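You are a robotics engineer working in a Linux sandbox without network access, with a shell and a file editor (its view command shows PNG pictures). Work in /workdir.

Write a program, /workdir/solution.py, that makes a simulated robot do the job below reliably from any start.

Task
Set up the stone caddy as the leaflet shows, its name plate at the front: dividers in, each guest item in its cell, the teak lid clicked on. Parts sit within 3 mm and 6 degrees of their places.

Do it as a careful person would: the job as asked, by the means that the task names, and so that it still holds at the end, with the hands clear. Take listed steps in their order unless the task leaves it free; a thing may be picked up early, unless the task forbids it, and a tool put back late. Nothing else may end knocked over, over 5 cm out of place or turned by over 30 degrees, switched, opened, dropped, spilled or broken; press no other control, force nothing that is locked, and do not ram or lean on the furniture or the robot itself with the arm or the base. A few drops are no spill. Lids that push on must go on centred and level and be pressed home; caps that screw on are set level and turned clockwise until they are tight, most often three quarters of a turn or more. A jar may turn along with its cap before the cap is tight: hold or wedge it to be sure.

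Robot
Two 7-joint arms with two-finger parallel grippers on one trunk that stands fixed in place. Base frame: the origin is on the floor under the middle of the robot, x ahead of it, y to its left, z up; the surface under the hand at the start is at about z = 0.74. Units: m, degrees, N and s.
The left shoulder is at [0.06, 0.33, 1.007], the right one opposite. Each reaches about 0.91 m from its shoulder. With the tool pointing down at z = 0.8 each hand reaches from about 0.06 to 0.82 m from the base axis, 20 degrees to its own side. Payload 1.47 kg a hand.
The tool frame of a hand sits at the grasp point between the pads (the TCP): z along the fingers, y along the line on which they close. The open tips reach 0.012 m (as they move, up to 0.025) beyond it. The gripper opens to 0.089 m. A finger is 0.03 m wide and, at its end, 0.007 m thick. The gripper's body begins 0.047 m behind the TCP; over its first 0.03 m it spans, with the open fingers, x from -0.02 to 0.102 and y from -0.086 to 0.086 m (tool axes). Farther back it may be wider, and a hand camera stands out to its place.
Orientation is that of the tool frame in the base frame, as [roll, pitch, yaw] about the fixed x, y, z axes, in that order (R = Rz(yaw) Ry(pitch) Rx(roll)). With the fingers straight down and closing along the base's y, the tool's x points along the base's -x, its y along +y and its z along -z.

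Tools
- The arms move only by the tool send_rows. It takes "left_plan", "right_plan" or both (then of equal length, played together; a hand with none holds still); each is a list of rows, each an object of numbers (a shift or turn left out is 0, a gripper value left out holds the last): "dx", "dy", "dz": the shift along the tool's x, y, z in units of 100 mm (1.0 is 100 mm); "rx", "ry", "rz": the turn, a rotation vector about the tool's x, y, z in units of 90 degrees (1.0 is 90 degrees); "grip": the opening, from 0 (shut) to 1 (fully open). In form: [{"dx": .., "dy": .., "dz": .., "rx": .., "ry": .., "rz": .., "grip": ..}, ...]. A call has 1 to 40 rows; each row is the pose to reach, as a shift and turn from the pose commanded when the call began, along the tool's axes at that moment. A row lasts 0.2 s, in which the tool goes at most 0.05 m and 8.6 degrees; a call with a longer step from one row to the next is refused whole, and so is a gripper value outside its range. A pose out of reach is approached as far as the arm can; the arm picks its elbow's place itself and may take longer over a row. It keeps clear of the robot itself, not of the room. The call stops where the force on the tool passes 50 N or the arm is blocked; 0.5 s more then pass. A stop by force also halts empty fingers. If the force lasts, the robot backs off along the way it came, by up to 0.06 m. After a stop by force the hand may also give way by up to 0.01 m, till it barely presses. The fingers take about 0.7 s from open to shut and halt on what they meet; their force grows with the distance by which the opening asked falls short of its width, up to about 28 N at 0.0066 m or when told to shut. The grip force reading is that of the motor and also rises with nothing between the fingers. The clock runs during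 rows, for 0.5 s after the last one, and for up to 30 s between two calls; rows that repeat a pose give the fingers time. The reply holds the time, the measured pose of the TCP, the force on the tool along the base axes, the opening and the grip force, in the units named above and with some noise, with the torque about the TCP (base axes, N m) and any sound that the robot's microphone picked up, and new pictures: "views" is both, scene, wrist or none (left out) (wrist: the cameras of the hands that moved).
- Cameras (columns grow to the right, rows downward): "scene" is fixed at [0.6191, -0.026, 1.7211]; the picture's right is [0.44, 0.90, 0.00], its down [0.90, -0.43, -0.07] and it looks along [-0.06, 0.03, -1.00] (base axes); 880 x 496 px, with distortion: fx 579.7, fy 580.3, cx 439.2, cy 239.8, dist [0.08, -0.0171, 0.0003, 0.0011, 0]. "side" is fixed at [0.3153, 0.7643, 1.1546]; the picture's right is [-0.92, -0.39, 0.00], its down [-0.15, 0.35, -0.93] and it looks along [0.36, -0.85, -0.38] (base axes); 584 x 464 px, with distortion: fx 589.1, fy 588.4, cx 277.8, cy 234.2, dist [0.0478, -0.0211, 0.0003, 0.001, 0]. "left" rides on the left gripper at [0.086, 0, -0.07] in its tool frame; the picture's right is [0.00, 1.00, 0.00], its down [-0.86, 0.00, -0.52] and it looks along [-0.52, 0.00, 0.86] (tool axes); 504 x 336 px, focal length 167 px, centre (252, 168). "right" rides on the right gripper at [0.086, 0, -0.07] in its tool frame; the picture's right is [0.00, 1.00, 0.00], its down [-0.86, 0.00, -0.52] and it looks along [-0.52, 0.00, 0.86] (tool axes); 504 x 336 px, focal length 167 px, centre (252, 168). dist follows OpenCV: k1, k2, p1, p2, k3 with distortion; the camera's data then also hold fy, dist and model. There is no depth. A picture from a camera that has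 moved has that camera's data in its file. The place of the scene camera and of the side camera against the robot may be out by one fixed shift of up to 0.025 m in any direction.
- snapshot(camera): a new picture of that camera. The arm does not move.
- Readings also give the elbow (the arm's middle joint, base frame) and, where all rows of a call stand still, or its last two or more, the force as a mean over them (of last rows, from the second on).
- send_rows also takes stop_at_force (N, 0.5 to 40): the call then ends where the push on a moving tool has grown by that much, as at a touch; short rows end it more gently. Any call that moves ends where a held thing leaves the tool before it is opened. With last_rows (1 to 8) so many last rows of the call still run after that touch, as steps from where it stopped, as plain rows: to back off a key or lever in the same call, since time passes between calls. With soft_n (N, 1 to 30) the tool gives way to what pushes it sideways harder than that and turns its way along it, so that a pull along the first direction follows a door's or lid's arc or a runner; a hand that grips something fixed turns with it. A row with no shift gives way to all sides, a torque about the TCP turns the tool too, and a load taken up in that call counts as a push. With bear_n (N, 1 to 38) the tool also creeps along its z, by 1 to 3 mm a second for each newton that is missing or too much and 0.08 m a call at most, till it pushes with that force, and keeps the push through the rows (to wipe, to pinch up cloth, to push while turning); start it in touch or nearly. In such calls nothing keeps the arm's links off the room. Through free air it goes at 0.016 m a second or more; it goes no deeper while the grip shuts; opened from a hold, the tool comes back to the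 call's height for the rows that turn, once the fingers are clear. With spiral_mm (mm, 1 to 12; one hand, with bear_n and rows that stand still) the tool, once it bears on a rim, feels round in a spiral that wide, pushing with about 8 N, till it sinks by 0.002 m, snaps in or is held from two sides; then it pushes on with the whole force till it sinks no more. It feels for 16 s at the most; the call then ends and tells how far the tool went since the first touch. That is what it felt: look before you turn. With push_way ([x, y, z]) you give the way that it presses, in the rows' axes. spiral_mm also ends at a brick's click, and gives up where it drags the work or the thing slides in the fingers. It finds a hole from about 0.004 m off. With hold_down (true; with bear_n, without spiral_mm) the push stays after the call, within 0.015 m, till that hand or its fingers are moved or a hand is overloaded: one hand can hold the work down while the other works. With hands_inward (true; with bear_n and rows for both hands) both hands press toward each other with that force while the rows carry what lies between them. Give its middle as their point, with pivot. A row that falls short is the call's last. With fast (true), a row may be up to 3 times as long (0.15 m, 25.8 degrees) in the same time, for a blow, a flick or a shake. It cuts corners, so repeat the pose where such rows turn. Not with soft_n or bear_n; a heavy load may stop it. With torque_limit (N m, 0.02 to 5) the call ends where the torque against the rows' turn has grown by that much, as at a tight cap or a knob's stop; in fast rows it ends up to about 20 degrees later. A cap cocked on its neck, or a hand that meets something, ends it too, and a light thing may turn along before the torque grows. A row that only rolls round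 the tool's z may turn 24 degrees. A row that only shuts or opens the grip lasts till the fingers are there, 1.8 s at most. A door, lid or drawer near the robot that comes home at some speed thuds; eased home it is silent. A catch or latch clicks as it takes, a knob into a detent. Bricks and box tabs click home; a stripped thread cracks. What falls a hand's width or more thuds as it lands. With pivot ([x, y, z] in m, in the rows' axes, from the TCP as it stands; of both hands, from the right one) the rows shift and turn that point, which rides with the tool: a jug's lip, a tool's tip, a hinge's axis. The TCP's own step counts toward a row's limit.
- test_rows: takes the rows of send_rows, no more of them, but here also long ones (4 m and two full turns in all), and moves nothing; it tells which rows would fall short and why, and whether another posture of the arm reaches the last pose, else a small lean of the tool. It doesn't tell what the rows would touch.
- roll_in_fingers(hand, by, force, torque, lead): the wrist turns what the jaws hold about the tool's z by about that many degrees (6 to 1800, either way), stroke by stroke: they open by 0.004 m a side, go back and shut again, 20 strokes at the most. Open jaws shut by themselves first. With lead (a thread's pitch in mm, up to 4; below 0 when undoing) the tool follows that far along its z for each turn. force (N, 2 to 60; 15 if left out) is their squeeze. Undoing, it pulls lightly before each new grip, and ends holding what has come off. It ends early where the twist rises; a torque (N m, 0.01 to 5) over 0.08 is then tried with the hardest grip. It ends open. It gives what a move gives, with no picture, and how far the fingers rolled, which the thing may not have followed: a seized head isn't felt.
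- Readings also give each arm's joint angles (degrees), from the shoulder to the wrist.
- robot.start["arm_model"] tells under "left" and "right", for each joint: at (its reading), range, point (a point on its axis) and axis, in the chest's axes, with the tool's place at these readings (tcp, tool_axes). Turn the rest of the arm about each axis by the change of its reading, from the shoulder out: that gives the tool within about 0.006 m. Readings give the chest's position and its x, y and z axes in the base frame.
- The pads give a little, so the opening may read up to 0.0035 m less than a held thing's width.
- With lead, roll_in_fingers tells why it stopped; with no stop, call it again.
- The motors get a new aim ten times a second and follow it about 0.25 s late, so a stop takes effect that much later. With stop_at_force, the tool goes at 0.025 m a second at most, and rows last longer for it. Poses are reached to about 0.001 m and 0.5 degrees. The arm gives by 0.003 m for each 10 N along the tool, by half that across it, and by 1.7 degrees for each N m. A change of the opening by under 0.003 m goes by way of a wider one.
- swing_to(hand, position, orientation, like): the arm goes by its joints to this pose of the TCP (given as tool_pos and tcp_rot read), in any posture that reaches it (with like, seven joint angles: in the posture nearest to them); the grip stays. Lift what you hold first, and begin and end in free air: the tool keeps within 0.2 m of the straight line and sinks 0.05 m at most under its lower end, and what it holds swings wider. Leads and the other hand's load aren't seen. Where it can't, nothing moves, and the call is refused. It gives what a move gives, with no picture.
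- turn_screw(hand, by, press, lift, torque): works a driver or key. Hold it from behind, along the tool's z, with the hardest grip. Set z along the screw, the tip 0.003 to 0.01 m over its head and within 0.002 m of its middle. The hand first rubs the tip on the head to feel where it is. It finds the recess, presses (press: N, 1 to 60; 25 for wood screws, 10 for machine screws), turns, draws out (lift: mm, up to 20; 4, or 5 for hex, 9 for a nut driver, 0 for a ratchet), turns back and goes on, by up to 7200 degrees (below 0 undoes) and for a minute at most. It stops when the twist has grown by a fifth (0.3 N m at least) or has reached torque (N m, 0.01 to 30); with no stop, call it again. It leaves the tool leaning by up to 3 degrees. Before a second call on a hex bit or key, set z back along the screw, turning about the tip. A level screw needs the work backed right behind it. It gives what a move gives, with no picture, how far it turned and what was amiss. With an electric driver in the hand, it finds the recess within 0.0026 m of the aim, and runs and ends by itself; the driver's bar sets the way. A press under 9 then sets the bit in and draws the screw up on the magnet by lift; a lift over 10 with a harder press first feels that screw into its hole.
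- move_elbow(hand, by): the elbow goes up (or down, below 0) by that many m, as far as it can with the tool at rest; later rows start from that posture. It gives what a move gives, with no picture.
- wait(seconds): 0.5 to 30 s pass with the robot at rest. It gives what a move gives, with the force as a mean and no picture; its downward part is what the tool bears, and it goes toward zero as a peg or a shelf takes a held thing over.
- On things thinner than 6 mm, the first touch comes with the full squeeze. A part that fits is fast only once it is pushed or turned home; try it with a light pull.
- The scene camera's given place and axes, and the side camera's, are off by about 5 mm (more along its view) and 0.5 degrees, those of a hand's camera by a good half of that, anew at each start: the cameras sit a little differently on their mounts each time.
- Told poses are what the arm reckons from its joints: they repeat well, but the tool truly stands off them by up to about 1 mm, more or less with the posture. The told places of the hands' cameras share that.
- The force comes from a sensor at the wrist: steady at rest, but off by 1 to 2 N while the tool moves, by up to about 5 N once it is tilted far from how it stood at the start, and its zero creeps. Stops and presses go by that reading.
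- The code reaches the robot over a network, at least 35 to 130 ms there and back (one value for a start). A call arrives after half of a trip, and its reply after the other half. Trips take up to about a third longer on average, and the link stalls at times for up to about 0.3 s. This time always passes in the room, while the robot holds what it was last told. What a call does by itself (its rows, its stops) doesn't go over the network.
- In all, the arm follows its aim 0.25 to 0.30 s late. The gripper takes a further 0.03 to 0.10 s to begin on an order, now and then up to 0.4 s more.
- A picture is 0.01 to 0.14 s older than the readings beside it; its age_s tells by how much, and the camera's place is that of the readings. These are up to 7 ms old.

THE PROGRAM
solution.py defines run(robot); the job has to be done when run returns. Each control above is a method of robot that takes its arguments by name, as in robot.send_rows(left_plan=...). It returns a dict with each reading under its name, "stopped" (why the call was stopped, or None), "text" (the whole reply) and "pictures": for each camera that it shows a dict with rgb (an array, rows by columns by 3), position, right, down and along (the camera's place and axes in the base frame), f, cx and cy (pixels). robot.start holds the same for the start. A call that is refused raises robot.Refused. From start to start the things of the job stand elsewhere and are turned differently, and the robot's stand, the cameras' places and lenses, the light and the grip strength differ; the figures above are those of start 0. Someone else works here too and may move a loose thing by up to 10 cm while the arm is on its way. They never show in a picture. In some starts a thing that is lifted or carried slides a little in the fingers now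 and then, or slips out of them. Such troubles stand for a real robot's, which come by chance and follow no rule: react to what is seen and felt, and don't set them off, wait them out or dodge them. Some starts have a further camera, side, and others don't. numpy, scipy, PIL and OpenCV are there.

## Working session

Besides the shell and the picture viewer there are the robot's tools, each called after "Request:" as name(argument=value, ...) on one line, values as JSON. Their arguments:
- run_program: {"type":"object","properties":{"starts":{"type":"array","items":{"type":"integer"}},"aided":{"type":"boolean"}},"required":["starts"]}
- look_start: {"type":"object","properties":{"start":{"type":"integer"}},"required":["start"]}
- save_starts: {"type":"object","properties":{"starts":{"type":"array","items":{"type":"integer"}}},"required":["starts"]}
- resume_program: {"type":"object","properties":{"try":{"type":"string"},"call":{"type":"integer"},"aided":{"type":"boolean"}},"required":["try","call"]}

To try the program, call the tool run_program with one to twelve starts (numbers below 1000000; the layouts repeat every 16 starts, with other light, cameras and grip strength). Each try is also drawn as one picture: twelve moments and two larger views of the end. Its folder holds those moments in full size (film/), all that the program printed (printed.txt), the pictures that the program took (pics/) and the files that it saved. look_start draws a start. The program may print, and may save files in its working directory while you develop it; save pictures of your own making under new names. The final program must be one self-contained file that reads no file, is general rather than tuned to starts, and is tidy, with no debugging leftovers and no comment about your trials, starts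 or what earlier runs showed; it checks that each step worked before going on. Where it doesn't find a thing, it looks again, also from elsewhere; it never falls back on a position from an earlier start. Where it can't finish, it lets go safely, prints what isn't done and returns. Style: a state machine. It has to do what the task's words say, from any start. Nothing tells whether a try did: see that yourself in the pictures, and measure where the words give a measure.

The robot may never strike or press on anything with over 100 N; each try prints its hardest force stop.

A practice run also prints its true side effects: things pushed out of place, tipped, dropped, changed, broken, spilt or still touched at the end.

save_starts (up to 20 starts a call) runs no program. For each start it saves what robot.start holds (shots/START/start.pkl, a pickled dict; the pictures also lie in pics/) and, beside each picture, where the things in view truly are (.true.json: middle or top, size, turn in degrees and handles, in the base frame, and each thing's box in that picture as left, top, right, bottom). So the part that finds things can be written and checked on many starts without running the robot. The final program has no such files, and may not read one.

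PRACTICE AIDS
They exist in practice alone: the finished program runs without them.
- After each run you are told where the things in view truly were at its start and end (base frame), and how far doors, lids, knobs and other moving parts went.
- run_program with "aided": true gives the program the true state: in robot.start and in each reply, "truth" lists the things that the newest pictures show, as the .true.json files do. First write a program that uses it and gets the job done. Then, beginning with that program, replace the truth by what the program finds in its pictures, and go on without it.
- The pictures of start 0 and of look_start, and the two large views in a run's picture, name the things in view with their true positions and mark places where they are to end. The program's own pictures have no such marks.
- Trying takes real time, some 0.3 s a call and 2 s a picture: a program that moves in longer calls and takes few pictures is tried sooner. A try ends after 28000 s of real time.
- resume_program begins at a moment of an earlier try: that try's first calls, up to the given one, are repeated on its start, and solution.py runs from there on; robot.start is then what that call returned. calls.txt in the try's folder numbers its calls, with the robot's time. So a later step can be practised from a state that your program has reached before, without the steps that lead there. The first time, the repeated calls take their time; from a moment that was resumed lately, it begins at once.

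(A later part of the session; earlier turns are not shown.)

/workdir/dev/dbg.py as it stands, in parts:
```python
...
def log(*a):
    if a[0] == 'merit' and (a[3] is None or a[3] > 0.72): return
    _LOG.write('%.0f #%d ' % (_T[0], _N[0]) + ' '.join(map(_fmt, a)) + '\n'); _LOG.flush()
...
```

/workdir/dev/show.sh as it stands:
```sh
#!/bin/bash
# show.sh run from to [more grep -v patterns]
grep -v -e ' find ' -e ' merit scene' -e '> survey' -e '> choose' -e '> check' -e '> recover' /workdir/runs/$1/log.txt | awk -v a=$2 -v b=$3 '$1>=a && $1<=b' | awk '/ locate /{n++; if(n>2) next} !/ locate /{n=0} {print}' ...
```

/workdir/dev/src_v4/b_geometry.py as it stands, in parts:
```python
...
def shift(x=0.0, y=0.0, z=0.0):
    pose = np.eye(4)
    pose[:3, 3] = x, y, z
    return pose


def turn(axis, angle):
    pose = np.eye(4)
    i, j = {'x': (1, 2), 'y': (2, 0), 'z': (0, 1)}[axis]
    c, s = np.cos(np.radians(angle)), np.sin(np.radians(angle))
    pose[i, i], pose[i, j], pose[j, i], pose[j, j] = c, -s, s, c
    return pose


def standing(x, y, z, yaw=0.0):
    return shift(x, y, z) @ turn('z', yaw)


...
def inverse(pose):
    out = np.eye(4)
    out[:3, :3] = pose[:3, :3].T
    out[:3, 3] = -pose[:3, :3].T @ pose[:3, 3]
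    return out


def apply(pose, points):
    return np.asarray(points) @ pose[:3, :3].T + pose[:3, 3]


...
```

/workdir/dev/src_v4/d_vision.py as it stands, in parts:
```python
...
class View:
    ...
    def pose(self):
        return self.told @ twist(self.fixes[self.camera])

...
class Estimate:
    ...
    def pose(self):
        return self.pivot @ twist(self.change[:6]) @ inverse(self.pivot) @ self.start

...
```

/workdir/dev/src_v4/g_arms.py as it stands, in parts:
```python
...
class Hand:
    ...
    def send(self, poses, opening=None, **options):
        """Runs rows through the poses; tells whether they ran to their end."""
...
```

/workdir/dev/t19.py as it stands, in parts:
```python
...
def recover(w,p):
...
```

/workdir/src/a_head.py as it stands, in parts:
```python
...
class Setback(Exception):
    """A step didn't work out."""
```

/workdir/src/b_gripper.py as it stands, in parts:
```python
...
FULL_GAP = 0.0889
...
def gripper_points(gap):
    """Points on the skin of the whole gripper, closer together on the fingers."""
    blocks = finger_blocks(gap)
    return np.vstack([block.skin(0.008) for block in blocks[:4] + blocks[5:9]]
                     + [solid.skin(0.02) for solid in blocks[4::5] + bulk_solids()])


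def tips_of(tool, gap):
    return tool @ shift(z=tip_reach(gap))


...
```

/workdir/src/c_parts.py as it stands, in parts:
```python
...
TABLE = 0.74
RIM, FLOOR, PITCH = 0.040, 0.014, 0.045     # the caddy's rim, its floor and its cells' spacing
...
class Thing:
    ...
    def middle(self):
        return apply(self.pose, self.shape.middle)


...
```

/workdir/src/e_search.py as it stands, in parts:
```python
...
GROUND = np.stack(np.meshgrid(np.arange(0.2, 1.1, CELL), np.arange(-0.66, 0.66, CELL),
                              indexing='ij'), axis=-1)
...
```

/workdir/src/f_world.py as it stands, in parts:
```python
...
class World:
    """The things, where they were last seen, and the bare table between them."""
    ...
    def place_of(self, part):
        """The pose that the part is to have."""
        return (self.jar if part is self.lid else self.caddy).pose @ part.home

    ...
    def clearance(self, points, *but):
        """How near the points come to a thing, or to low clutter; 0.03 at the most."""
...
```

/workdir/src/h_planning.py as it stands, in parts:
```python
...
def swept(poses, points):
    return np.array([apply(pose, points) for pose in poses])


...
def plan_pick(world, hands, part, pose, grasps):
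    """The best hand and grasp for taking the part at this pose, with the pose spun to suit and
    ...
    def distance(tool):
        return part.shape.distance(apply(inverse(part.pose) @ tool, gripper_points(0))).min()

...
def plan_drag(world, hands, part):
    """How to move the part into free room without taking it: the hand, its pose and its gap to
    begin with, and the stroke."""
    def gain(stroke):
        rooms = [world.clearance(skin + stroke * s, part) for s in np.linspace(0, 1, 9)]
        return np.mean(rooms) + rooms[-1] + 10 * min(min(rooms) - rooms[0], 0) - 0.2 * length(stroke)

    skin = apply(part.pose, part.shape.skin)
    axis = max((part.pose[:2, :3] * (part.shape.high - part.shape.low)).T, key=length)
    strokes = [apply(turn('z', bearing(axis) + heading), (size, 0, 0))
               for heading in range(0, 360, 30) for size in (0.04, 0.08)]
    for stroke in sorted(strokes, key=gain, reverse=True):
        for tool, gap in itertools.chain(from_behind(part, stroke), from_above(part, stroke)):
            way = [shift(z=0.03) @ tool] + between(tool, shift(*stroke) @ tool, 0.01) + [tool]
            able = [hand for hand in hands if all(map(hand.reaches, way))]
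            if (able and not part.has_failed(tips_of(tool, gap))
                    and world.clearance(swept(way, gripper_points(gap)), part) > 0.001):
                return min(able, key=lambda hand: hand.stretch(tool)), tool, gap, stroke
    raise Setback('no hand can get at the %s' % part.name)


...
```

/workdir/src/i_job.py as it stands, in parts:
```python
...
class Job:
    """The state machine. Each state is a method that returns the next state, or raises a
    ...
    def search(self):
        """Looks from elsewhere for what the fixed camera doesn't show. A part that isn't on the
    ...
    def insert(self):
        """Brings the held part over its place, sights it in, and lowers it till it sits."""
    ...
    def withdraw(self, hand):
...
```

```bash
cd /workdir; cat > dev/t20.py <<'E'
from t19 import *
w=World(); w.leaflet.pose=standing(0.95,0,TABLE,-90)@w.leaflet.rests['upright'][0]
w.caddy.pose=standing(0.56,-0.02,TABLE,-90); w.room[:]=1; w.stand.pose=standing(.62,.28,TABLE,-100)
inside=w.stand.shape.distance(apply(inverse(w.stand.pose),np.dstack([GROUND,0*GROUND[...,0]+TABLE+.003])))
w.room[:]=np.maximum(inside-.002,0)
def settle(p,P,floor): return shift(z=floor-apply(P,p.shape.corners)[:,2].min())@P
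for idx in (0,1):
  p=w.parts[idx]; p.rest='astray'
  for i,q in enumerate(w.parts): q.placed=i<idx; q.pose=w.place_of(q) if i<idx else None
  for tilt,y in ((67,.012),(55,.022),(40,.02)):
    p.pose=settle(p,w.stand.pose@shift(0.002,y)@turn('x',-tilt),TABLE+.006)
    print('stand',p.name[:6],tilt,'%.1f'%(1000*w.clearance(apply(p.pose,p.shape.skin),p)),recover(w,p))
  for tilt in (15,35,60):
    for side in range(4):
      d=.2
      while True:
        p.pose=settle(p,w.caddy.pose@turn('z',90*side)@shift(0.005,d)@turn('x',tilt),TABLE)
        if w.clearance(apply(p.pose,p.shape.skin),p)<0.001: break
        d-=.001
      print('wall',p.name[:6],tilt,side,recover(w,p))
  p.pose=w.caddy.pose@shift(0,.04,FLOOR+.003)@turn('x',80 if idx else 30)@turn('z',0 if idx else 20); print('inside',recover(w,p))
for idx in (0,1,3,5,7,8,9):
  for i,p in enumerate(w.parts): p.placed=i<idx; p.pose=w.place_of(p) if i<idx else None; p.rest='upright'
  p=w.parts[idx]
  for side in range(4):
   for yaw in (0,90):
    p.rest='fallen' if 'fallen' in p.rests else 'upright'; d=0.2
    while True:
        p.pose=w.caddy.pose@turn('z',90*side)@shift(0.01,d)@turn('z',90+yaw)@p.rests[p.rest][0]
        if w.caddy.shape.distance(apply(inverse(w.caddy.pose)@p.pose,p.shape.skin)).min()<0.001: break
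        d-=0.001
    if plan_pick(w,H,p,p.pose,p.grasps) is None: print(p.name,side,yaw,np.round(p.middle[:2]-w.caddy.middle[:2],2),recover(w,p))
E
cd dev; time python t20.py
```

```text
stand long d 67 0.0  left #25 w 40 slant 90 lean 23 play 12 | meet g45/-92 t45/11 #0 slant 0 -> [ 0.38 -0.01] lean 0 0.4s
stand long d 55 0.0  left #25 w 40 slant 90 lean 35 play 2 | meet g45/-92 t45/11 #0 slant 0 -> [ 0.38 -0.01] lean 0 0.3s
stand long d 40 0.0 DRAG left gap 0 tips z 23 stroke [ -7. -39.] 0.2s
wall long d 15 0 DRAG right gap 14 tips z 29 stroke [40.  0.] 0.5s
wall long d 15 1 DRAG left gap 14 tips z 29 stroke [ 0. 40.] 0.5s
wall long d 15 2 DRAG right gap 14 tips z 29 stroke [-40.   0.] 0.5s
wall long d 15 3 DRAG left gap 14 tips z 29 stroke [ -0. -40.] 0.5s
wall long d 35 0 DRAG right gap 14 tips z 22 stroke [40.  0.] 0.5s
wall long d 35 1 DRAG left gap 14 tips z 22 stroke [ 0. 40.] 0.5s
wall long d 35 2 DRAG right gap 14 tips z 22 stroke [-40.   0.] 0.5s
wall long d 35 3 DRAG left gap 14 tips z 22 stroke [ -0. -40.] 0.7s
wall long d 60 0 DRAG right gap 14 tips z 14 stroke [40.  0.] 0.5s
wall long d 60 1 DRAG left gap 14 tips z 14 stroke [ 0. 40.] 0.5s
wall long d 60 2 DRAG right gap 14 tips z 14 stroke [-40.   0.] 0.6s
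wall long d 60 3 DRAG left gap 14 tips z 14 stroke [ -0. -40.] 0.4s
inside  left #0 w 5 slant 0 lean 30 play 12 -> [ 0.38 -0.01] lean 0 0.1s
stand first  67 0.0 DRAG left gap 0 tips z 20 stroke [ -7. -39.] 0.2s
stand first  55 0.0  left #25 w 40 slant 90 lean 35 play 2 | meet g45/-95 t45/11 #1 slant 0 -> [0.38 0.  ] lean 0 0.4s
stand first  40 0.0 DRAG left gap 0 tips z 23 stroke [ -7. -39.] 0.3s
wall first  15 0 DRAG right gap 14 tips z 29 stroke [40.  0.] 0.8s
wall first  15 1 DRAG left gap 14 tips z 29 stroke [ 0. 40.] 0.5s
wall first  15 2 DRAG right gap 14 tips z 29 stroke [-40.   0.] 0.6s
wall first  15 3 DRAG left gap 14 tips z 29 stroke [ -0. -40.] 0.7s
wall first  35 0 DRAG right gap 14 tips z 22 stroke [40.  0.] 0.7s
wall first  35 1 DRAG left gap 14 tips z 22 stroke [ 0. 40.] 0.8s
wall first  35 2 DRAG right gap 14 tips z 22 stroke [-40.   0.] 0.8s
wall first  35 3 DRAG left gap 14 tips z 22 stroke [ -0. -40.] 0.8s
wall first  60 0 DRAG right gap 14 tips z 14 stroke [40.  0.] 0.8s
wall first  60 1 DRAG left gap 14 tips z 14 stroke [ 0. 40.] 1.2s
wall first  60 2 DRAG right gap 14 tips z 14 stroke [-40.   0.] 1.2s
wall first  60 3 DRAG left gap 14 tips z 14 stroke [ -0. -40.] 1.1s
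inside DRAG right gap 0 tips z 20 stroke [40.  0.] 5.9s
long divider 0 90 [ 0.07 -0.01] DRAG right gap 14 tips z 4 stroke [40. -0.] 0.5s
long divider 2 90 [-0.07  0.01] DRAG right gap 14 tips z 4 stroke [-40.   0.] 0.3s
first short divider 0 90 [ 0.07 -0.01] DRAG right gap 14 tips z 4 stroke [40. -0.] 0.3s
first short divider 1 90 [0.01 0.1 ] DRAG left gap 14 tips z 11 stroke [ 0. 40.] 0.3s
first short divider 2 90 [-0.07  0.01] DRAG right gap 14 tips z 4 stroke [-40.   0.] 0.4s
first short divider 3 90 [-0.01 -0.1 ] DRAG right gap 14 tips z 11 stroke [ -0. -40.] 0.4s
shampoo 0 0 [ 0.07 -0.01] DRAG right gap 14 tips z 35 stroke [40.  0.] 1.3s
shampoo 1 0 [0.01 0.1 ] DRAG left gap 14 tips z 35 stroke [ 0. 40.] 1.3s
shampoo 2 0 [-0.07  0.01] DRAG right gap 14 tips z 35 stroke [-40.   0.] 1.5s
shampoo 3 0 [-0.01 -0.1 ] DRAG left gap 14 tips z 35 stroke [ -0. -40.] 1.3s
shower gel 0 0 [ 0.07 -0.01] DRAG right gap 14 tips z 42 stroke [40.  0.] 2.0s
shower gel 1 0 [0.01 0.1 ] DRAG left gap 14 tips z 42 stroke [ 0. 40.] 2.1s
shower gel 2 0 [-0.07  0.01] DRAG right gap 14 tips z 35 stroke [-40.   0.] 1.3s
shower gel 3 0 [-0.01 -0.1 ] DRAG left gap 14 tips z 35 stroke [ -0. -40.] 1.1s
real	1m19.569s
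user	1m8.014s
sys	0m0.117s
```

```bash
cd /workdir/dev; cat > /tmp/t.py <<'E'
import sys; sys.path.insert(0,'/workdir/dev')
from t19 import *
w=World(); w.leaflet.pose=standing(0.95,0,TABLE,-90)@w.leaflet.rests['upright'][0]
w.caddy.pose=standing(0.56,-0.02,TABLE,-90); w.room[:]=1
L,p=w.parts[:2]; L.placed=True; L.pose=w.place_of(L); p.rest='astray'
p.pose=w.caddy.pose@shift(0,.04,FLOOR+.003)@turn('x',80)
h,tool,gap,st=plan_drag(w,H,p)
print(np.round(inverse(w.caddy.pose)@tips_of(tool,gap),3),gap,st)
for s in np.linspace(0,1,11): print(round(w.clearance(apply(shift(*st*s)@tool,gripper_points(gap)),p),4),end=' ')
print(apply(inverse(w.caddy.pose)@p.pose,p.shape.corners).round(3))
E
python /tmp/t.py
```

```text
[[ 0.    1.    0.    0.  ]
 [ 1.   -0.   -0.   -0.02]
 [ 0.    0.   -1.    0.02]
 [ 0.    0.    0.    1.  ]] 0 [0.04 0.   0.  ]
0.0012 -0.0022 0.0012 -0.0022 0.0012 -0.0022 0.0012 -0.0022 0.0012 -0.0022 0.0018 [[-0.046  0.04   0.015]
 [-0.046  0.     0.021]
 [-0.046  0.04   0.019]
 [-0.046  0.001  0.026]
 [ 0.046  0.04   0.015]
 [ 0.046  0.     0.021]
 [ 0.046  0.04   0.019]
 [ 0.046  0.001  0.026]]
```

```bash
cd /workdir; sed -i 's/between(tool, shift(\*stroke) @ tool, 0.01) + \[tool\]/between(tool, shift(*stroke) @ tool, 0.004) + [tool]/' src/h_planning.py; cat > dev/tort.py <<'E'

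# ---- repeated injected drops ----
_RNG = np.random.default_rng(int.from_bytes(os.urandom(4), 'big'))
_COUNT = collections.Counter()
_DROP = [None]
_TIMES = lambda part: 3 if part.is_divider else 0
_LAST = 'second short divider'
_travel0 = Job.travel
def _travel(self, hand, goal, opening=None):
    part = hand.held
    if part and self.errand == self.insert and _COUNT[part.name] < _TIMES(part) and self.grasp is part.head:
        w = self.world
        for other in self.hands:
            if other is not hand: self.withdraw(other)
        where = 'stand' if part.is_divider and _RNG.random() < 0.5 else 'caddy'
        for _ in range(200):
            heading = apply(turn('z', _RNG.uniform(0, 360)), (0.025, 0, 0))
            if where == 'stand':
                pose = w.stand.pose @ standing(_RNG.uniform(-.04, .04), _RNG.uniform(-.075, .075), _RNG.uniform(.03, .1), _RNG.normal(0, 20) + 180 * _RNG.integers(2))
                tool = pose @ inverse(hand.hold)
            else:
                tool = shift(*_RNG.uniform(-.07, .07, 2), _RNG.uniform(0, .04)) @ goal @ turn('z', _RNG.normal(0, 15))
            way = [shift(*heading * s * _RNG.choice([0, 1])) @ tool for s in (-1,)] + [tool] * 1
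            way = [way[0], tool, shift(*(tool - way[0])[:3, 3]) @ tool]
            skin = np.vstack([gripper_points(0.05), apply(hand.hold, part.shape.skin)])
            if all(map(hand.reaches, way)) and w.clearance(swept(way, skin)) > 0.008: break
        _travel0(self, hand, way[0])
        _COUNT[part.name] += 1
        _DROP[0] = 0, hand.gap
        hand.send(way + way[-1:] * 2)
        log('INJECTED drop', part.name, 'over', where, 'attempts before', self.attempts[part])
        self.attempts[part] = 0
        self.robot.wait(seconds=1.0)
        raise Setback('injected drop of the ' + part.name)
    _travel0(self, hand, goal, opening)
Job.travel = _travel
def _inject(robot, k):
    if _DROP[0]:
        (row, gap), _DROP[0] = _DROP[0], None
        for r in (k.get('left_plan') or k.get('right_plan'))[row:]: r['grip'] = (gap + 0.014) / FULL_GAP
    return robot.send_rows(**k)
Job.MOST_ATTEMPTS = 12
_tick0 = Job.tick_off
def _tick(self):
    log('DONE', self.part.name, 'attempts', self.attempts[self.part])
    state = _tick0(self)
    return state if self.part.name != _LAST else self.give_up
Job.tick_off = _tick
E
rm -f dev/resume.pkl; dev/build.sh dev/dbg.py dev/tort.py
```

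```text
(no output)
```

Request:
run_program(starts=[16,18,22,25], aided=true)

```text
start 16: the program ran to its end; ended at 1046 s after 544 calls; force stops 0; side effects: none; picture: runs/026_start16/film.png
truly, at the start (base frame, m): stone caddy middle [0.625, 0.125, 0.76], turned -39.0 degrees; long divider middle [0.543, 0.318, 0.766], turned -86.0 degrees; short divider middle [0.587, 0.321, 0.766], turned -86.0 degrees; short divider middle [0.632, 0.325, 0.766], turned -86.0 degrees; guest shampoo bottle middle [0.452, 0.104, 0.786], turned -179.0 degrees; guest body lotion bottle middle [0.439, -0.028, 0.786], turned -90.0 degrees; guest shower gel bottle middle [0.673, -0.151, 0.786], turned 167.0 degrees; bath salts box middle [0.778, -0.168, 0.769], turned -146.0 degrees; shower cap box middle [0.627, -0.283, 0.769], turned 92.0 degrees; cotton jar middle [0.595, -0.037, 0.766], turned -38.0 degrees; teak lid middle [0.521, -0.047, 0.747], turned 37.0 degrees; divider stand middle [0.587, 0.321, 0.748], turned -86.0 degrees
truly, at the end (base frame, m): stone caddy middle [0.522, 0.089, 0.76], turned -90.0 degrees; long divider middle [0.41, 0.27, 0.76], turned -100.0 degrees; short divider middle [0.587, 0.321, 0.766], turned -86.0 degrees; short divider middle [0.632, 0.325, 0.766], turned -86.0 degrees; guest shampoo bottle middle [0.381, 0.105, 0.786], turned 176.0 degrees; guest body lotion bottle middle [0.439, -0.028, 0.786], turned -90.0 degrees; guest shower gel bottle middle [0.673, -0.151, 0.786], turned 167.0 degrees; bath salts box middle [0.778, -0.168, 0.769], turned -146.0 degrees; shower cap box middle [0.627, -0.283, 0.769], turned 92.0 degrees; cotton jar middle [0.595, -0.037, 0.766], turned -38.0 degrees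; teak lid middle [0.521, -0.047, 0.747], turned 37.0 degrees; divider stand middle [0.587, 0.321, 0.748], turned -86.0 degrees
Setback: injected drop of the long divider
Setback: injected drop of the long divider
Setback: injected drop of the long divider
Setback: the long divider does not go home
Setback: the long divider does not go home
Setback: the long divider does not go home
Setback: the long divider does not go home
Setback: the long divider does not go home
Setback: the long divider does not go home
Setback: the long divider does not go home
Setback: the long divider does not go home
Setback: the long divider does not go home
Not done: long divider, first short divider, second short divider, shampoo, body lotion, shower gel, bath salts, shower cap, cotton jar, teak lid

start 18: the program ran to its end; ended at 784 s after 284 calls; force stops 0; side effects: none; picture: runs/026_start18/film.png
truly, at the start (base frame, m): stone caddy middle [0.591, 0.058, 0.76], turned 11.0 degrees; long divider middle [0.577, 0.296, 0.766], turned -102.0 degrees; short divider middle [0.621, 0.286, 0.766], turned -102.0 degrees; short divider middle [0.665, 0.277, 0.766], turned -102.0 degrees; guest shampoo bottle middle [0.756, -0.182, 0.786], turned 65.0 degrees; guest body lotion bottle middle [0.513, -0.052, 0.786], turned -136.0 degrees; guest shower gel bottle middle [0.668, -0.375, 0.786], turned 51.0 degrees; bath salts box middle [0.748, 0.028, 0.769], turned 3.0 degrees; shower cap box middle [0.431, -0.033, 0.769], turned -87.0 degrees; cotton jar middle [0.563, 0.176, 0.766], turned -39.0 degrees; teak lid middle [0.615, -0.08, 0.747], turned -129.0 degrees
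truly, at the end (base frame, m): stone caddy middle [0.542, 0.061, 0.76], turned -90.0 degrees; long divider middle [0.516, 0.056, 0.787], turned 100.0 degrees; short divider middle [0.621, 0.286, 0.766], turned -102.0 degrees; short divider middle [0.665, 0.277, 0.766], turned -102.0 degrees; guest shampoo bottle middle [0.756, -0.182, 0.786], turned 65.0 degrees; guest body lotion bottle middle [0.513, -0.052, 0.786], turned -136.0 degrees; guest shower gel bottle middle [0.668, -0.375, 0.786], turned 51.0 degrees; bath salts box middle [0.748, 0.028, 0.769], turned 3.0 degrees; shower cap box middle [0.431, -0.033, 0.769], turned -87.0 degrees; cotton jar middle [0.486, 0.21, 0.766], turned -40.0 degrees; teak lid middle [0.615, -0.08, 0.747], turned -129.0 degrees
Setback: the caddy has been moved
Setback: injected drop of the long divider
Setback: injected drop of the long divider
Setback: the long divider is not where it was
Setback: the long divider is not to be seen
Setback: the long divider is not where it was
Setback: the long divider is not to be seen
Setback: the long divider is not where it was
Setback: the long divider is not to be seen
Setback: the long divider is not where it was
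Setback: the long divider is not to be seen
Not done: long divider, first short divider, second short divider, shampoo, body lotion, shower gel, bath salts, shower cap, cotton jar, teak lid

start 22: the program ran to its end; ended at 1306 s after 558 calls; force stops 0; side effects: none; picture: runs/026_start22/film.png
truly, at the start (base frame, m): stone caddy middle [0.616, 0.014, 0.76], turned -91.0 degrees; long divider middle [0.611, 0.224, 0.766], turned -85.0 degrees; short divider middle [0.656, 0.228, 0.766], turned -85.0 degrees; short divider middle [0.701, 0.232, 0.766], turned -85.0 degrees; guest shampoo bottle middle [0.518, 0.202, 0.786], turned 144.0 degrees; guest body lotion bottle middle [0.561, -0.192, 0.786], turned 78.0 degrees; guest shower gel bottle middle [0.762, -0.015, 0.786], turned -137.0 degrees; bath salts box middle [0.443, 0.038, 0.769], turned 80.0 degrees; shower cap box middle [0.557, -0.118, 0.769], turned -167.0 degrees; cotton jar middle [0.698, -0.29, 0.766], turned 173.0 degrees; teak lid middle [0.5, -0.038, 0.747], turned 136.0 degrees
truly, at the end (base frame, m): stone caddy middle [0.562, 0.021, 0.76], turned -90.0 degrees; long divider middle [0.562, 0.02, 0.774], turned -90.0 degrees; short divider middle [0.562, -0.002, 0.774], turned -1.0 degrees; short divider middle [0.562, 0.043, 0.774], turned 0.0 degrees; guest shampoo bottle middle [0.518, 0.202, 0.786], turned 144.0 degrees; guest body lotion bottle middle [0.561, -0.192, 0.786], turned 78.0 degrees; guest shower gel bottle middle [0.762, -0.015, 0.786], turned -137.0 degrees; bath salts box middle [0.443, 0.038, 0.769], turned 80.0 degrees; shower cap box middle [0.557, -0.118, 0.769], turned -167.0 degrees; cotton jar middle [0.698, -0.29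, 0.766], turned 173.0 degrees; teak lid middle [0.425, -0.06, 0.747], turned 173.0 degrees
Setback: injected drop of the long divider
Setback: injected drop of the long divider
Setback: injected drop of the long divider
Setback: injected drop of the first short divider
Setback: injected drop of the first short divider
Setback: injected drop of the first short divider
Setback: injected drop of the second short divider
Setback: there is no free way for the right hand
Setback: injected drop of the second short divider
Setback: row 1 steps farther than a row can; nothing moved
Not done: shampoo, body lotion, shower gel, bath salts, shower cap, cotton jar, teak lid

start 25: the program ran to its end; ended at 1492 s after 620 calls; force stops 0; side effects: none; picture: runs/026_start25/film.png
truly, at the start (base frame, m): stone caddy middle [0.766, 0.102, 0.76], turned -87.0 degrees; long divider middle [0.636, 0.308, 0.766], turned -59.0 degrees; short divider middle [0.675, 0.331, 0.766], turned -59.0 degrees; short divider middle [0.713, 0.354, 0.766], turned -59.0 degrees; guest shampoo bottle middle [0.63, -0.134, 0.786], turned 165.0 degrees; guest body lotion bottle middle [0.75, -0.172, 0.786], turned -58.0 degrees; guest shower gel bottle middle [0.493, -0.074, 0.786], turned 172.0 degrees; bath salts box middle [0.508, -0.185, 0.769], turned 57.0 degrees; shower cap box middle [0.622, 0.08, 0.769], turned 73.0 degrees; cotton jar middle [0.645, -0.306, 0.766], turned 17.0 degrees; teak lid middle [0.531, 0.069, 0.747], turned -177.0 degrees; divider stand middle [0.675, 0.331, 0.748], turned -59.0 degrees
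truly, at the end (base frame, m): stone caddy middle [0.54, 0.06, 0.76], turned -90.0 degrees; long divider middle [0.539, 0.06, 0.774], turned -90.0 degrees; short divider middle [0.54, 0.083, 0.774], turned 180.0 degrees; short divider middle [0.539, 0.038, 0.774], turned 0.0 degrees; guest shampoo bottle middle [0.63, -0.134, 0.786], turned 165.0 degrees; guest body lotion bottle middle [0.75, -0.172, 0.786], turned -58.0 degrees; guest shower gel bottle middle [0.493, -0.074, 0.786], turned 172.0 degrees; bath salts box middle [0.508, -0.185, 0.769], turned 57.0 degrees; shower cap box middle [0.559, 0.24, 0.769], turned 80.0 degrees; cotton jar middle [0.645, -0.306, 0.766], turned 17.0 degrees; teak lid middle [0.41, 0.075, 0.747], turned 177.0 degrees
Setback: injected drop of the long divider
Setback: injected drop of the long divider
Setback: injected drop of the long divider
Setback: injected drop of the first short divider
Setback: injected drop of the first short divider
Setback: injected drop of the first short divider
Setback: the left hand cannot take the first short divider
Setback: the right hand was stopped: stopped in row 20 (right hand): the held thing left the tool; the commanded pose is now the measured one
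Setback: the right hand was stopped: stopped in row 13 (right hand): the held thing left the tool; the commanded pose is now the measured one
Setback: injected drop of the second short divider
Setback: injected drop of the second short divider
Setback: the second short divider is not where it was
Setback: injected drop of the second short divider
Not done: shampoo, body lotion, shower gel, bath salts, shower cap, cotton jar, teak lid
```

```bash
cd /workdir; dev/show.sh 026_start16 150 1100 | grep -v -e 'true-hold' -e 'track caddy' -e ' refine ' | head -150
```

```text
172 #62 caddy True [0.68 -0.10] 1365 1434 -0.11 [0.61 2.87 7.56] [0.21 -0.04 0.14]
172 #62 aligned [2.79 10.61 21.53] 1.00
172 #62 > pick_to_insert L left
196 #72 grip L 4.80 26.10 slant 0.00 lean 0.00 play 12.00
198 #73 > insert L left
208 #76 INJECTED drop L over stand attempts before 1
209 #77   EXC Setback('injected drop of the L')
217 #81   TRUE missing L [([0.548, 0.325, 0.759], 85.0, 90)]
217 #81 > examine L left
240 #88 track L [0.00 0.00 0.00] [0.00 0.00 0.00] 0 54
240 #88 locate L astray 1.00 0.93 471 [547.60 324.07 760.52] z [1.00 -0.09 0.02]
240 #88 locate L astray 1.00 0.93 471 [547.60 324.07 760.51] z [1.00 -0.09 0.02]
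240 #88    marks 3.02 0.03
240 #88 > pick_to_shift L left
264 #98 grip L 40.00 27.50 slant 90.00 lean 0.72 play 12.00
266 #99 > put_right L left
266 #99 > hand_over L left
283 #106 taker 5.30 [0.24 -0.09 0.05] slant 0.00
286 #108 > put_right L right
286 #108 > set_down L right
308 #117 > calibrate L right
333 #126 caddy True [0.12 0.13] 1271 1313 -0.07 [-1.68 1.23 -1.28] [0.17 -0.14 -0.06]
333 #126 > pick_to_insert L right
352 #136 grip L 4.80 26.60 slant 0.00 lean 0.00 play 12.00
353 #137 > insert L right
363 #140 INJECTED drop L over caddy attempts before 3
364 #141   EXC Setback('injected drop of the L')
372 #145   TRUE missing L [([0.526, 0.06, 0.789], 84.0, 13)]
372 #145 > examine L left
372 #145 spot 0.36 [527.00 66.00] [526.60 56.20 870.40]
396 #152 track L [0.12 -0.50 -2.06] [-1.26 0.36 -0.44] 96 382
396 #152 locate L astray 1.00 0.94 526 [526.12 60.05 789.66] z [0.00 0.23 0.97]
396 #152 locate L astray 1.00 0.94 525 [526.12 60.06 789.66] z [0.00 0.23 0.97]
396 #152    marks 1.18 0.05
396 #152 > pick_to_shift L right
428 #164 grip L 4.80 26.60 slant 15.00 lean 2.00 play 12.00
429 #165 > put_right L right
429 #165 > set_down L right
448 #173 > pick_to_insert L right
471 #184 grip L 4.80 26.60 slant 0.00 lean 0.00 play 12.00
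472 #185 > insert L right
482 #188 INJECTED drop L over caddy attempts before 3
483 #189   EXC Setback('injected drop of the L')
484 #190 > insert L right
488 #192 hold L [-0.17 -0.26 4.21] [0.05 -0.50 -0.20] 70 83
498 #198 lower L at [-0.11 -0.20 -33.02] [-0.20 0.30 0.18]
500 #199    push [-0.31 -0.00 -32.32] [5.62 -2.11 2.58] [0.08 0.08 -0.15]
501 #200 lower L at [-0.81 -0.01 -29.72] [-0.20 0.10 0.18]
502 #201    push [-0.81 -0.01 -29.62] [3.46 -2.51 2.22] [0.11 0.00 -0.17]
503 #202 lower L at [-0.92 0.39 -28.92] [-0.20 0.10 0.08]
504 #203    push [-1.01 0.19 -28.72] [2.94 -2.40 1.81] [0.12 0.05 -0.17]
506 #204 lower L at [-1.02 0.39 -28.62] [-0.20 0.10 0.08]
507 #205    push [-1.01 0.29 -28.42] [2.97 -2.66 1.49] [0.08 0.05 -0.17]
508 #206 lower L at [-1.01 0.19 -28.42] [-0.30 0.10 0.18]
509 #207    push [-1.01 0.19 -28.32] [2.81 -2.47 1.31] [0.06 0.09 -0.16]
510 #208 lower L at [-1.01 0.19 -28.32] [-0.30 0.10 0.28]
511 #209    push [-1.01 0.19 -28.22] [2.92 -2.32 1.02] [0.08 0.08 -0.16]
512 #210 lower L at [-0.91 0.29 -28.32] [-0.30 0.10 0.28]
514 #211    push [-1.01 0.19 -28.12] [2.98 -2.20 1.28] [0.10 0.05 -0.16]
515 #212 lower L at [-0.91 0.29 -28.22] [-0.30 0.10 0.28]
516 #213    push [-1.01 0.29 -28.12] [2.90 -2.30 1.40] [0.08 0.07 -0.15]
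517 #214   EXC Setback('the L does not go home')
518 #215 > insert L right
520 #217 hold L [0.16 -0.14 5.30] [0.02 0.14 -0.02] 70 85
531 #223 lower L at [-0.81 0.37 -28.92] [-0.10 0.00 -0.10]
532 #224    push [-0.81 0.87 -28.72] [-2.73 -1.57 -1.90] [-0.01 0.01 -0.09]
535 #226 lower L at [-0.81 -0.13 -28.52] [-0.10 0.20 -0.10]
536 #227    push [-0.91 -0.63 -28.42] [-0.77 0.60 -1.61] [-0.08 0.10 0.07]
539 #229 lower L at [-1.51 -0.23 -28.52] [-0.10 0.10 -0.00]
540 #230    push [-1.21 0.27 -28.62] [-0.85 -0.84 -2.10] [0.01 0.14 -0.04]
542 #232 lower L at [-2.21 -0.23 -28.82] [-0.00 -0.20 -0.10]
544 #233    push [-2.21 -0.33 -28.62] [-0.69 0.22 -1.93] [-0.05 0.10 0.00]
546 #235 lower L at [-3.51 -0.13 -28.92] [-0.00 -0.20 -0.10]
547 #236    push [-3.51 -0.03 -28.62] [-0.92 -0.60 -1.94] [-0.02 0.08 -0.02]
550 #238 lower L at [-4.41 -0.53 -29.02] [-0.00 -0.30 -0.10]
551 #239    push [-4.51 -0.43 -28.82] [-1.06 -0.74 -1.82] [0.01 0.13 -0.03]
553 #241 lower L at [-5.61 -0.83 -28.82] [-0.00 -0.20 -0.10]
555 #242    push [-5.61 -0.73 -28.62] [-0.92 -0.85 -1.65] [-0.03 0.11 -0.03]
557 #244 lower L at [-7.01 -1.33 -28.92] [-0.00 -0.20 -0.10]
558 #245    push [-7.11 -1.23 -28.72] [-0.86 -0.84 -1.80] [-0.02 0.08 -0.03]
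560 #247   EXC Setback('the L does not go home')
561 #248 > insert L right
564 #250 hold L [0.32 -0.11 5.29] [0.05 0.43 -0.05] 72 85
571 #254 lower L at [0.19 -0.01 -31.62] [0.20 -0.20 -0.23]
572 #255    push [-0.11 0.19 -31.32] [-0.73 -0.66 -0.72] [0.04 -0.01 -0.04]
575 #257 lower L at [-0.11 -0.31 -31.02] [0.20 -0.20 -0.23]
576 #258    push [-0.41 0.19 -30.12] [-0.63 -0.47 -0.51] [0.09 0.03 -0.05]
577 #259 lower L at [-0.81 0.29 -28.52] [0.20 -0.10 -0.23]
578 #260    push [-0.71 0.19 -28.52] [-2.68 -0.46 -2.21] [0.08 0.07 -0.05]
581 #262 lower L at [-0.81 -0.21 -28.62] [0.10 -0.10 -0.23]
582 #263    push [-1.31 -0.11 -28.22] [1.23 -0.14 -1.38] [0.05 0.20 -0.02]
585 #265 lower L at [-1.01 -0.01 -28.42] [0.20 -0.10 -0.23]
586 #266    push [-1.31 -0.21 -28.12] [0.27 0.14 -1.80] [0.05 0.16 -0.03]
588 #268 lower L at [-1.81 -0.01 -28.52] [0.20 -0.10 -0.23]
590 #269    push [-1.91 -0.31 -28.22] [-0.66 -0.31 -1.92] [0.02 0.13 0.02]
592 #271 lower L at [-2.81 -0.01 -28.22] [0.20 -0.00 -0.23]
593 #272    push [-3.01 -0.21 -27.82] [-0.55 -0.04 -2.35] [0.02 0.16 -0.03]
596 #274 lower L at [-3.61 -0.11 -27.82] [0.10 0.10 -0.23]
597 #275    push [-3.71 -0.41 -27.52] [-0.52 -0.47 -2.14] [0.01 0.13 0.01]
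599 #277   EXC Setback('the L does not go home')
600 #278 > set_down L right
620 #287   TRUE caddy [0.49 8.04 0.00] tilt 0
620 #287   TRUE L [11.00 -6.00 0.00] tilt 0
620 #287 > examine L left
644 #295 track L [0.00 0.00 0.00] [0.00 0.00 0.00] 0 118
644 #295 locate L upright 1.00 0.97 662 [420.86 264.04 760.79] z [0.00 -0.00 1.00]
644 #295 locate L upright 1.00 0.97 662 [420.86 264.03 760.80] z [0.00 -0.00 1.00]
644 #295    marks 0.77 0.05
644 #295 > pick_to_insert L left
664 #304 grip L 4.80 26.50 slant 0.00 lean 0.00 play 12.00
665 #305 > insert L left
670 #307 hold L [-0.05 0.20 -1.06] [-0.07 0.60 0.15] 78 78
678 #311 lower L at [0.46 -0.38 -26.74] [-0.10 0.30 0.10]
679 #312    push [0.46 -0.18 -26.74] [0.21 -0.08 -2.53] [0.10 0.11 -0.05]
682 #314 lower L at [-0.34 -0.37 -27.14] [-0.10 -0.00 0.10]
683 #315    push [-0.34 -0.47 -26.94] [-0.47 0.51 -2.27] [0.04 0.11 0.00]
685 #317 lower L at [-1.04 0.03 -27.04] [-0.10 -0.00 0.20]
686 #318    push [-1.04 -0.07 -26.94] [-0.21 0.75 -2.43] [0.04 0.04 0.02]
689 #320 lower L at [-0.74 -0.17 -27.04] [-0.10 -0.00 0.10]
690 #321    push [-1.44 -0.16 -26.54] [0.95 0.37 -1.50] [0.02 0.07 0.01]
692 #323 lower L at [-1.83 0.44 -27.14] [-0.10 -0.00 0.10]
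694 #324    push [-1.73 0.24 -26.84] [-0.29 0.20 -1.96] [-0.01 0.06 0.01]
696 #326 lower L at [-2.93 0.45 -26.64] [0.10 0.20 0.10]
698 #327    push [-2.83 0.15 -26.44] [0.02 0.27 -1.96] [0.06 0.05 -0.01]
700 #329 lower L at [-3.13 0.55 -26.64] [0.10 0.20 0.10]
701 #330    push [-3.03 0.45 -26.44] [0.06 0.36 -1.79] [0.02 0.02 0.00]
704 #332 lower L at [-3.23 0.35 -26.54] [0.10 0.20 0.10]
705 #333    push [-3.13 0.25 -26.34] [0.03 0.30 -2.23] [0.00 0.06 -0.00]
707 #335   EXC Setback('the L does not go home')
708 #336 > insert L left
711 #338 hold L [-0.02 0.18 -1.12] [-0.03 0.58 0.13] 78 78
715 #340 lower L at [0.26 -0.59 -26.74] [-0.10 0.20 0.10]
716 #341    push [0.26 -0.69 -26.54] [-0.24 0.31 -2.21] [0.05 0.14 -0.01]
718 #343 lower L at [-0.84 -0.08 -27.04] [-0.10 -0.10 0.10]
719 #344    push [-0.84 -0.28 -26.84] [-0.33 0.04 -1.93] [-0.01 0.21 -0.01]
722 #346 lower L at [-2.04 -0.67 -26.84] [0.00 -0.10 0.10]
723 #347    push [-1.44 -0.17 -26.64] [-0.33 -0.47 -1.80] [0.05 0.13 -0.07]
726 #349 lower L at [-2.14 -0.67 -26.94] [-0.10 -0.00 0.10]
727 #350    push [-2.14 -0.77 -26.74] [-0.47 0.19 -1.96] [0.01 0.20 -0.01]
729 #352 lower L at [-3.04 -0.66 -26.94] [-0.10 -0.10 0.10]
730 #353    push [-3.04 -0.96 -26.74] [-0.07 0.14 -1.87] [0.02 0.13 -0.01]
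733 #355 lower L at [-3.94 -0.46 -26.74] [-0.10 -0.10 0.10]
734 #356    push [-3.84 -0.26 -26.54] [-0.17 -0.40 -1.66] [0.04 0.15 -0.06]
737 #358 lower L at [-4.44 -0.85 -26.84] [-0.10 -0.00 0.10]
738 #359    push [-4.54 -0.95 -26.64] [-0.38 0.26 -2.12] [0.00 0.17 0.01]
740 #361 lower L at [-5.54 -0.65 -26.84] [0.00 -0.10 0.10]
741 #362    push [-5.54 -0.65 -26.84] [-0.17 0.65 -2.06] [0.03 0.03 -0.02]
744 #364   EXC Setback('the L does not go home')
744 #365 > insert L left
747 #367 hold L [0.06 0.23 -1.01] [-0.05 0.73 0.15] 78 78
```

```bash
cd /workdir; dev/show.sh 026_start16 425 720 | grep -v -e ' lower ' -e ' push ' | head -70; grep -h "track caddy" runs/02[45]*/log.txt | awk '{printf "%.2f\n", $(NF-1)/$NF}' | sort -n | awk '{a[NR]=$1} END{for(i=0;i<=20;i++) printf "%s ", a[1+int((NR-1)*i/20)]; print NR}'
```

```text
428 #164 grip L 4.80 26.60 slant 15.00 lean 2.00 play 12.00
429 #165 > put_right L right
429 #165 > set_down L right
448 #173 > pick_to_insert L right
458 #176 refine L merit 0.84 share 0.99 228 climb [-2.00 0.00] moved [-0.84 -0.07] 0.43 at [469.16 -180.07]
466 #180 refine L merit 0.61 share 0.97 390 climb [0.00 0.00] moved [0.36 0.11] 0.02 at [469.52 -179.96]
471 #184 grip L 4.80 26.60 slant 0.00 lean 0.00 play 12.00
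472 #185 > insert L right
482 #188 INJECTED drop L over caddy attempts before 3
483 #189   EXC Setback('injected drop of the L')
484 #190 > insert L right
488 #192   true-hold [9.45 0.42 14.77] tilt 17
488 #192 hold L [-0.17 -0.26 4.21] [0.05 -0.50 -0.20] 70 83
488 #192 track caddy [-0.24 0.44 -0.00] [-0.00 -0.00 -0.08] 264 290
517 #214   EXC Setback('the L does not go home')
518 #215 > insert L right
520 #217   true-hold [9.75 0.84 13.28] tilt 13
520 #217 hold L [0.16 -0.14 5.30] [0.02 0.14 -0.02] 70 85
520 #217 track caddy [0.13 -0.00 -0.00] [-0.00 0.00 -0.48] 209 320
560 #247   EXC Setback('the L does not go home')
561 #248 > insert L right
564 #250   true-hold [10.24 0.52 12.87] tilt 14
564 #250 hold L [0.32 -0.11 5.29] [0.05 0.43 -0.05] 72 85
564 #250 track caddy [0.19 -0.00 -0.00] [-0.00 -0.00 -0.02] 213 332
599 #277   EXC Setback('the L does not go home')
600 #278 > set_down L right
620 #287   TRUE caddy [0.49 8.04 0.00] tilt 0
620 #287   TRUE L [11.00 -6.00 0.00] tilt 0
620 #287 > examine L left
644 #295 track L [0.00 0.00 0.00] [0.00 0.00 0.00] 0 118
644 #295 locate L upright 1.00 0.97 662 [420.86 264.04 760.79] z [0.00 -0.00 1.00]
644 #295 locate L upright 1.00 0.97 662 [420.86 264.03 760.80] z [0.00 -0.00 1.00]
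644 #295    marks 0.77 0.05
644 #295 > pick_to_insert L left
653 #297 refine L merit 0.85 share 1.00 228 climb [1.00 0.00] moved [-0.32 -0.06] 0.02 at [420.54 263.97]
659 #300 refine L merit 0.64 share 0.96 371 climb [0.00 0.00] moved [0.08 0.12] -0.01 at [420.62 264.09]
664 #304 grip L 4.80 26.50 slant 0.00 lean 0.00 play 12.00
665 #305 > insert L left
670 #307   true-hold [0.41 0.10 1.24] tilt 0
670 #307 hold L [-0.05 0.20 -1.06] [-0.07 0.60 0.15] 78 78
670 #307 track caddy [-0.09 0.00 0.00] [-0.00 -0.00 -0.37] 181 267
707 #335   EXC Setback('the L does not go home')
708 #336 > insert L left
711 #338   true-hold [-0.19 -0.15 0.94] tilt 0
711 #338 hold L [-0.02 0.18 -1.12] [-0.03 0.58 0.13] 78 78
711 #338 track caddy [0.09 -0.00 0.00] [-0.00 -0.00 -0.00] 188 271
0.50 0.79 0.81 0.83 0.84 0.84 0.85 0.87 0.88 0.91 0.92 0.95 0.97 0.97 0.98 0.98 0.98 0.99 1.00 1.00 1.00 76
```

```bash
cd /workdir; grep -h -A1 "true-hold" runs/02[1-6]*/log.txt | grep -v '^--' | paste - - | grep ' hold ' | sed 's/first short divider/S1/; s/second short divider/S2/; s/long divider/L/' | python -c "
import sys,re
n=0
for l in sys.stdin:
    m=re.search(r'true-hold \[(.*?)\] tilt (\d+)',l); v=list(map(float,m[1].split())); n+=1
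    if max(map(abs,v))>2.2 or int(m[2])>1: print(l.strip()[:170])
print(n)"; dev/show.sh 026_start18 200 520 | grep -v -e 'true-hold' -e 'track caddy' | head -60
```

```text
268 #107   true-hold [0.57 -0.25 1.98] tilt 2	268 #107 hold S1 [-0.56 0.33 1.85] [-0.06 -1.18 0.15] 74 82
743 #329   true-hold [-0.27 -0.77 4.38] tilt 0	743 #329 hold shower cap [0.09 -0.01 3.63] [0.00 -0.00 0.00] 86 94
686 #322   true-hold [0.22 -0.46 0.26] tilt 2	686 #322 hold teak lid [-0.08 -0.01 -0.32] [0.00 -0.00 -0.00] 44 54
576 #237   true-hold [-0.02 -1.60 0.03] tilt 2	576 #237 hold shampoo [0.07 -1.39 -0.63] [0.47 -0.00 -0.00] 101 112
385 #158   true-hold [0.71 -45.12 55.31] tilt 0	385 #158 hold S2 [0.47 -0.21 0.40] [0.03 1.07 -0.05] 78 80
432 #191   true-hold [1.43 -44.60 53.83] tilt 0	432 #191 hold S2 [0.42 -0.21 0.26] [0.02 0.98 -0.07] 78 80
475 #222   true-hold [0.19 -44.18 53.81] tilt 0	475 #222 hold S2 [0.41 -0.30 0.42] [0.08 0.95 -0.12] 77 80
520 #254   true-hold [1.03 -44.50 54.13] tilt 0	520 #254 hold S2 [0.36 -0.25 0.14] [0.02 0.88 -0.09] 78 80
689 #285   true-hold [-0.90 -0.15 0.24] tilt 180	689 #285 hold S2 [0.10 -0.02 -1.84] [0.00 0.74 0.01] 41 42
728 #313   true-hold [-1.00 0.24 0.74] tilt 180	728 #313 hold S2 [0.08 -0.03 -2.09] [0.01 0.75 -0.00] 41 42
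768 #342   true-hold [-0.95 -0.29 0.70] tilt 180	768 #342 hold S2 [0.13 -0.01 -1.76] [0.01 0.77 0.00] 39 42
810 #372   true-hold [0.06 0.01 0.68] tilt 180	810 #372 hold S2 [-0.25 -0.03 -0.94] [0.04 -0.18 -0.03] 38 42
894 #421   true-hold [0.01 -0.33 0.00] tilt 180	894 #421 hold S2 [-0.27 0.03 -0.28] [-0.00 -0.28 0.01] 41 42
940 #453   true-hold [0.11 -0.26 0.12] tilt 180	940 #453 hold S2 [-0.23 -0.02 -0.20] [0.03 -0.24 -0.02] 42 43
981 #482   true-hold [0.10 -0.06 -0.18] tilt 180	981 #482 hold S2 [-0.23 -0.03 -0.21] [0.04 -0.25 -0.02] 42 42
1069 #531   true-hold [-0.45 -0.45 1.24] tilt 177	1069 #531 hold S2 [-1.04 0.05 1.21] [-0.01 -2.01 0.06] 41 43
1111 #561   true-hold [0.18 0.30 -0.37] tilt 178	1111 #561 hold S2 [-0.71 0.03 1.31] [0.03 -1.37 -0.00] 40 44
1225 #412   true-hold [-4.02 -0.09 -0.78] tilt 5	1225 #412 hold shampoo [-0.11 -0.14 -0.75] [0.10 -0.00 0.00] 64 111
1237 #419   true-hold [-6.12 0.11 -5.27] tilt 12	1237 #419 hold shampoo [-0.11 -0.18 3.53] [0.02 -0.00 -0.00] 27 116
1312 #462   true-hold [-4.08 0.39 -1.32] tilt 6	1312 #462 hold shampoo [-0.14 -0.16 -0.50] [0.10 -0.00 -0.00] 67 110
1324 #469   true-hold [-4.21 0.02 -5.23] tilt 8	1324 #469 hold shampoo [-0.17 -0.05 -0.86] [0.03 -0.00 -0.00] 38 110
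1337 #477   true-hold [-5.48 -0.21 -5.45] tilt 10	1337 #477 hold shampoo [-0.17 -0.09 0.09] [0.04 -0.00 -0.00] 30 112
1468 #536   true-hold [-1.62 -0.45 -0.33] tilt 3	1468 #536 hold body lotion [-0.07 0.12 0.41] [-0.01 -0.00 -0.00] 66 112
1480 #543   true-hold [-1.24 0.15 -7.13] tilt 2	1480 #543 hold body lotion [-0.10 -0.04 -1.04] [0.00 -0.00 0.00] 60 113
1492 #550   true-hold [-0.87 -0.33 -7.43] tilt 1	1492 #550 hold body lotion [-0.09 0.18 -1.36] [-0.06 -0.00 -0.00] 62 113
1557 #583   true-hold [-0.35 -0.92 -6.05] tilt 1	1557 #583 hold body lotion [-0.04 -0.22 -0.31] [0.06 -0.00 -0.00] 64 115
1569 #590   true-hold [-0.96 -0.61 -6.05] tilt 1	1569 #590 hold body lotion [-0.05 -0.04 -0.28] [0.02 -0.00 -0.00] 64 116
1632 #622   true-hold [-0.63 -0.28 -5.96] tilt 1	1632 #622 hold body lotion [-0.05 -0.13 -0.38] [0.04 -0.00 -0.00] 67 113
1645 #629   true-hold [0.02 -0.87 -6.36] tilt 1	1645 #629 hold body lotion [-0.01 -0.05 8.26] [0.03 -0.00 0.00] 67 124
1717 #672   true-hold [-0.56 -1.12 -0.71] tilt 2	1717 #672 hold body lotion [0.01 -0.74 -0.40] [0.23 -0.00 -0.00] 77 113
1729 #679   true-hold [-0.62 -0.49 -5.81] tilt 1	1729 #679 hold body lotion [-0.00 -0.19 7.97] [0.05 -0.00 -0.00] 69 124
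488 #192   true-hold [9.45 0.42 14.77] tilt 17	488 #192 hold L [-0.17 -0.26 4.21] [0.05 -0.50 -0.20] 70 83
520 #217   true-hold [9.75 0.84 13.28] tilt 13	520 #217 hold L [0.16 -0.14 5.30] [0.02 0.14 -0.02] 70 85
564 #250   true-hold [10.24 0.52 12.87] tilt 14	564 #250 hold L [0.32 -0.11 5.29] [0.05 0.43 -0.05] 72 85
193
202 #73 caddy False [0.88 -0.14] 397 405 0.26 [0.17 -3.12 1.68] [0.04 0.09 0.07]
216 #82 > calibrate L left
244 #92 caddy True [-0.99 -0.67] 1285 1491 0.01 [0.65 -2.45 1.19] [0.20 -0.09 -0.09]
244 #92 aligned [6.30 2.39 15.08] 1.00
244 #92 > pick_to_insert L left
256 #94 refine L merit 0.75 share 0.99 185 climb [0.00 -1.00] moved [0.46 -0.00] 0.37 at [576.16 295.38]
262 #97 refine L merit 0.73 share 0.98 348 climb [0.00 0.00] moved [0.53 -0.32] -0.17 at [576.69 295.06]
267 #101 grip L 4.80 26.30 slant 0.00 lean 0.00 play 12.00
269 #102 > insert L left
278 #105 INJECTED drop L over caddy attempts before 2
280 #106   EXC Setback('injected drop of the L')
288 #110   TRUE missing L [([0.572, 0.094, 0.8], 100.0, 0)]
288 #110 > examine L left
288 #110 spot 0.43 [572.00 105.00] [571.20 92.20 861.20]
311 #117 track L [0.00 0.00 0.00] [0.00 0.00 0.00] 0 402
311 #117 locate L astray 1.00 0.94 657 [571.59 93.63 801.31] z [0.00 0.00 1.00]
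311 #117 locate L astray 1.00 0.94 657 [571.60 93.63 801.32] z [0.00 0.00 1.00]
311 #117    marks 0.91 0.06
311 #117 > pick_to_shift L left
322 #120 refine L merit 0.96 share 1.00 208 climb [0.00 0.00] moved [-0.67 0.18] 0.00 at [570.92 93.77]
328 #123 refine L merit 0.76 share 0.98 368 climb [0.00 0.00] moved [-0.05 0.04] 0.06 at [570.88 93.80]
334 #127 grip L 4.80 26.90 slant 0.00 lean 0.46 play 12.00
335 #128 > put_right L left
335 #128 > set_down L left
351 #135 > search L left
360 #138 > calibrate L right
388 #148 caddy True [1.22 0.77] 1365 1455 -0.03 [-0.13 -4.09 -4.70] [0.31 0.14 0.04]
388 #148 > pick_to_insert L right
392 #150 refine L merit 0.86 share 0.86 228 climb [3.00 -0.00] moved [2.84 0.20] -0.62 at [367.06 102.97]
399 #153 refine L merit 0.66 share 0.80 390 climb [0.00 0.00] moved [-0.50 0.30] 0.17 at [366.56 103.28]
404 #157 grip L 4.80 26.30 slant 0.00 lean 0.00 play 12.00
405 #158 > insert L right
411 #160 INJECTED drop L over caddy attempts before 3
413 #161   EXC Setback('injected drop of the L')
421 #165   TRUE missing L [([0.516, 0.056, 0.787], 100.0, 12)]
421 #165 > examine L left
421 #165 spot 0.38 [515.00 57.00] [514.60 55.90 860.20]
444 #172 track L [-0.07 -0.17 -0.44] [0.58 -0.27 -0.28] 10 328
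444 #172 locate L astray 1.00 0.94 648 [515.00 56.35 788.79] z [-0.01 0.21 0.98]
444 #172 locate L astray 1.00 0.94 648 [515.00 56.31 788.80] z [-0.01 0.21 0.98]
444 #172    marks 0.71 0.05
444 #172 > pick_to_shift L left
455 #174 refine L merit 1.00 share 0.93 199 climb [0.00 0.00] moved [-0.39 -0.41] -0.54 at [514.74 51.78]
461 #177 refine L merit 0 share 0.90 321 climb [0.00 0.00] moved [0.22 0.79] 0.58 at [514.96 52.57]
461 #177   EXC Setback('the L is not where it was')
469 #180   TRUE missing L [([0.516, 0.056, 0.787], 100.0, 12)]
469 #180 > search L left
507 #193   EXC Setback('the L is not to be seen')
512 #195   TRUE missing L [([0.516, 0.056, 0.787], 100.0, 12)]
512 #195 > examine L left
512 #195 spot 0.37 [521.00 60.00] [541.78 61.45 760.00]
```

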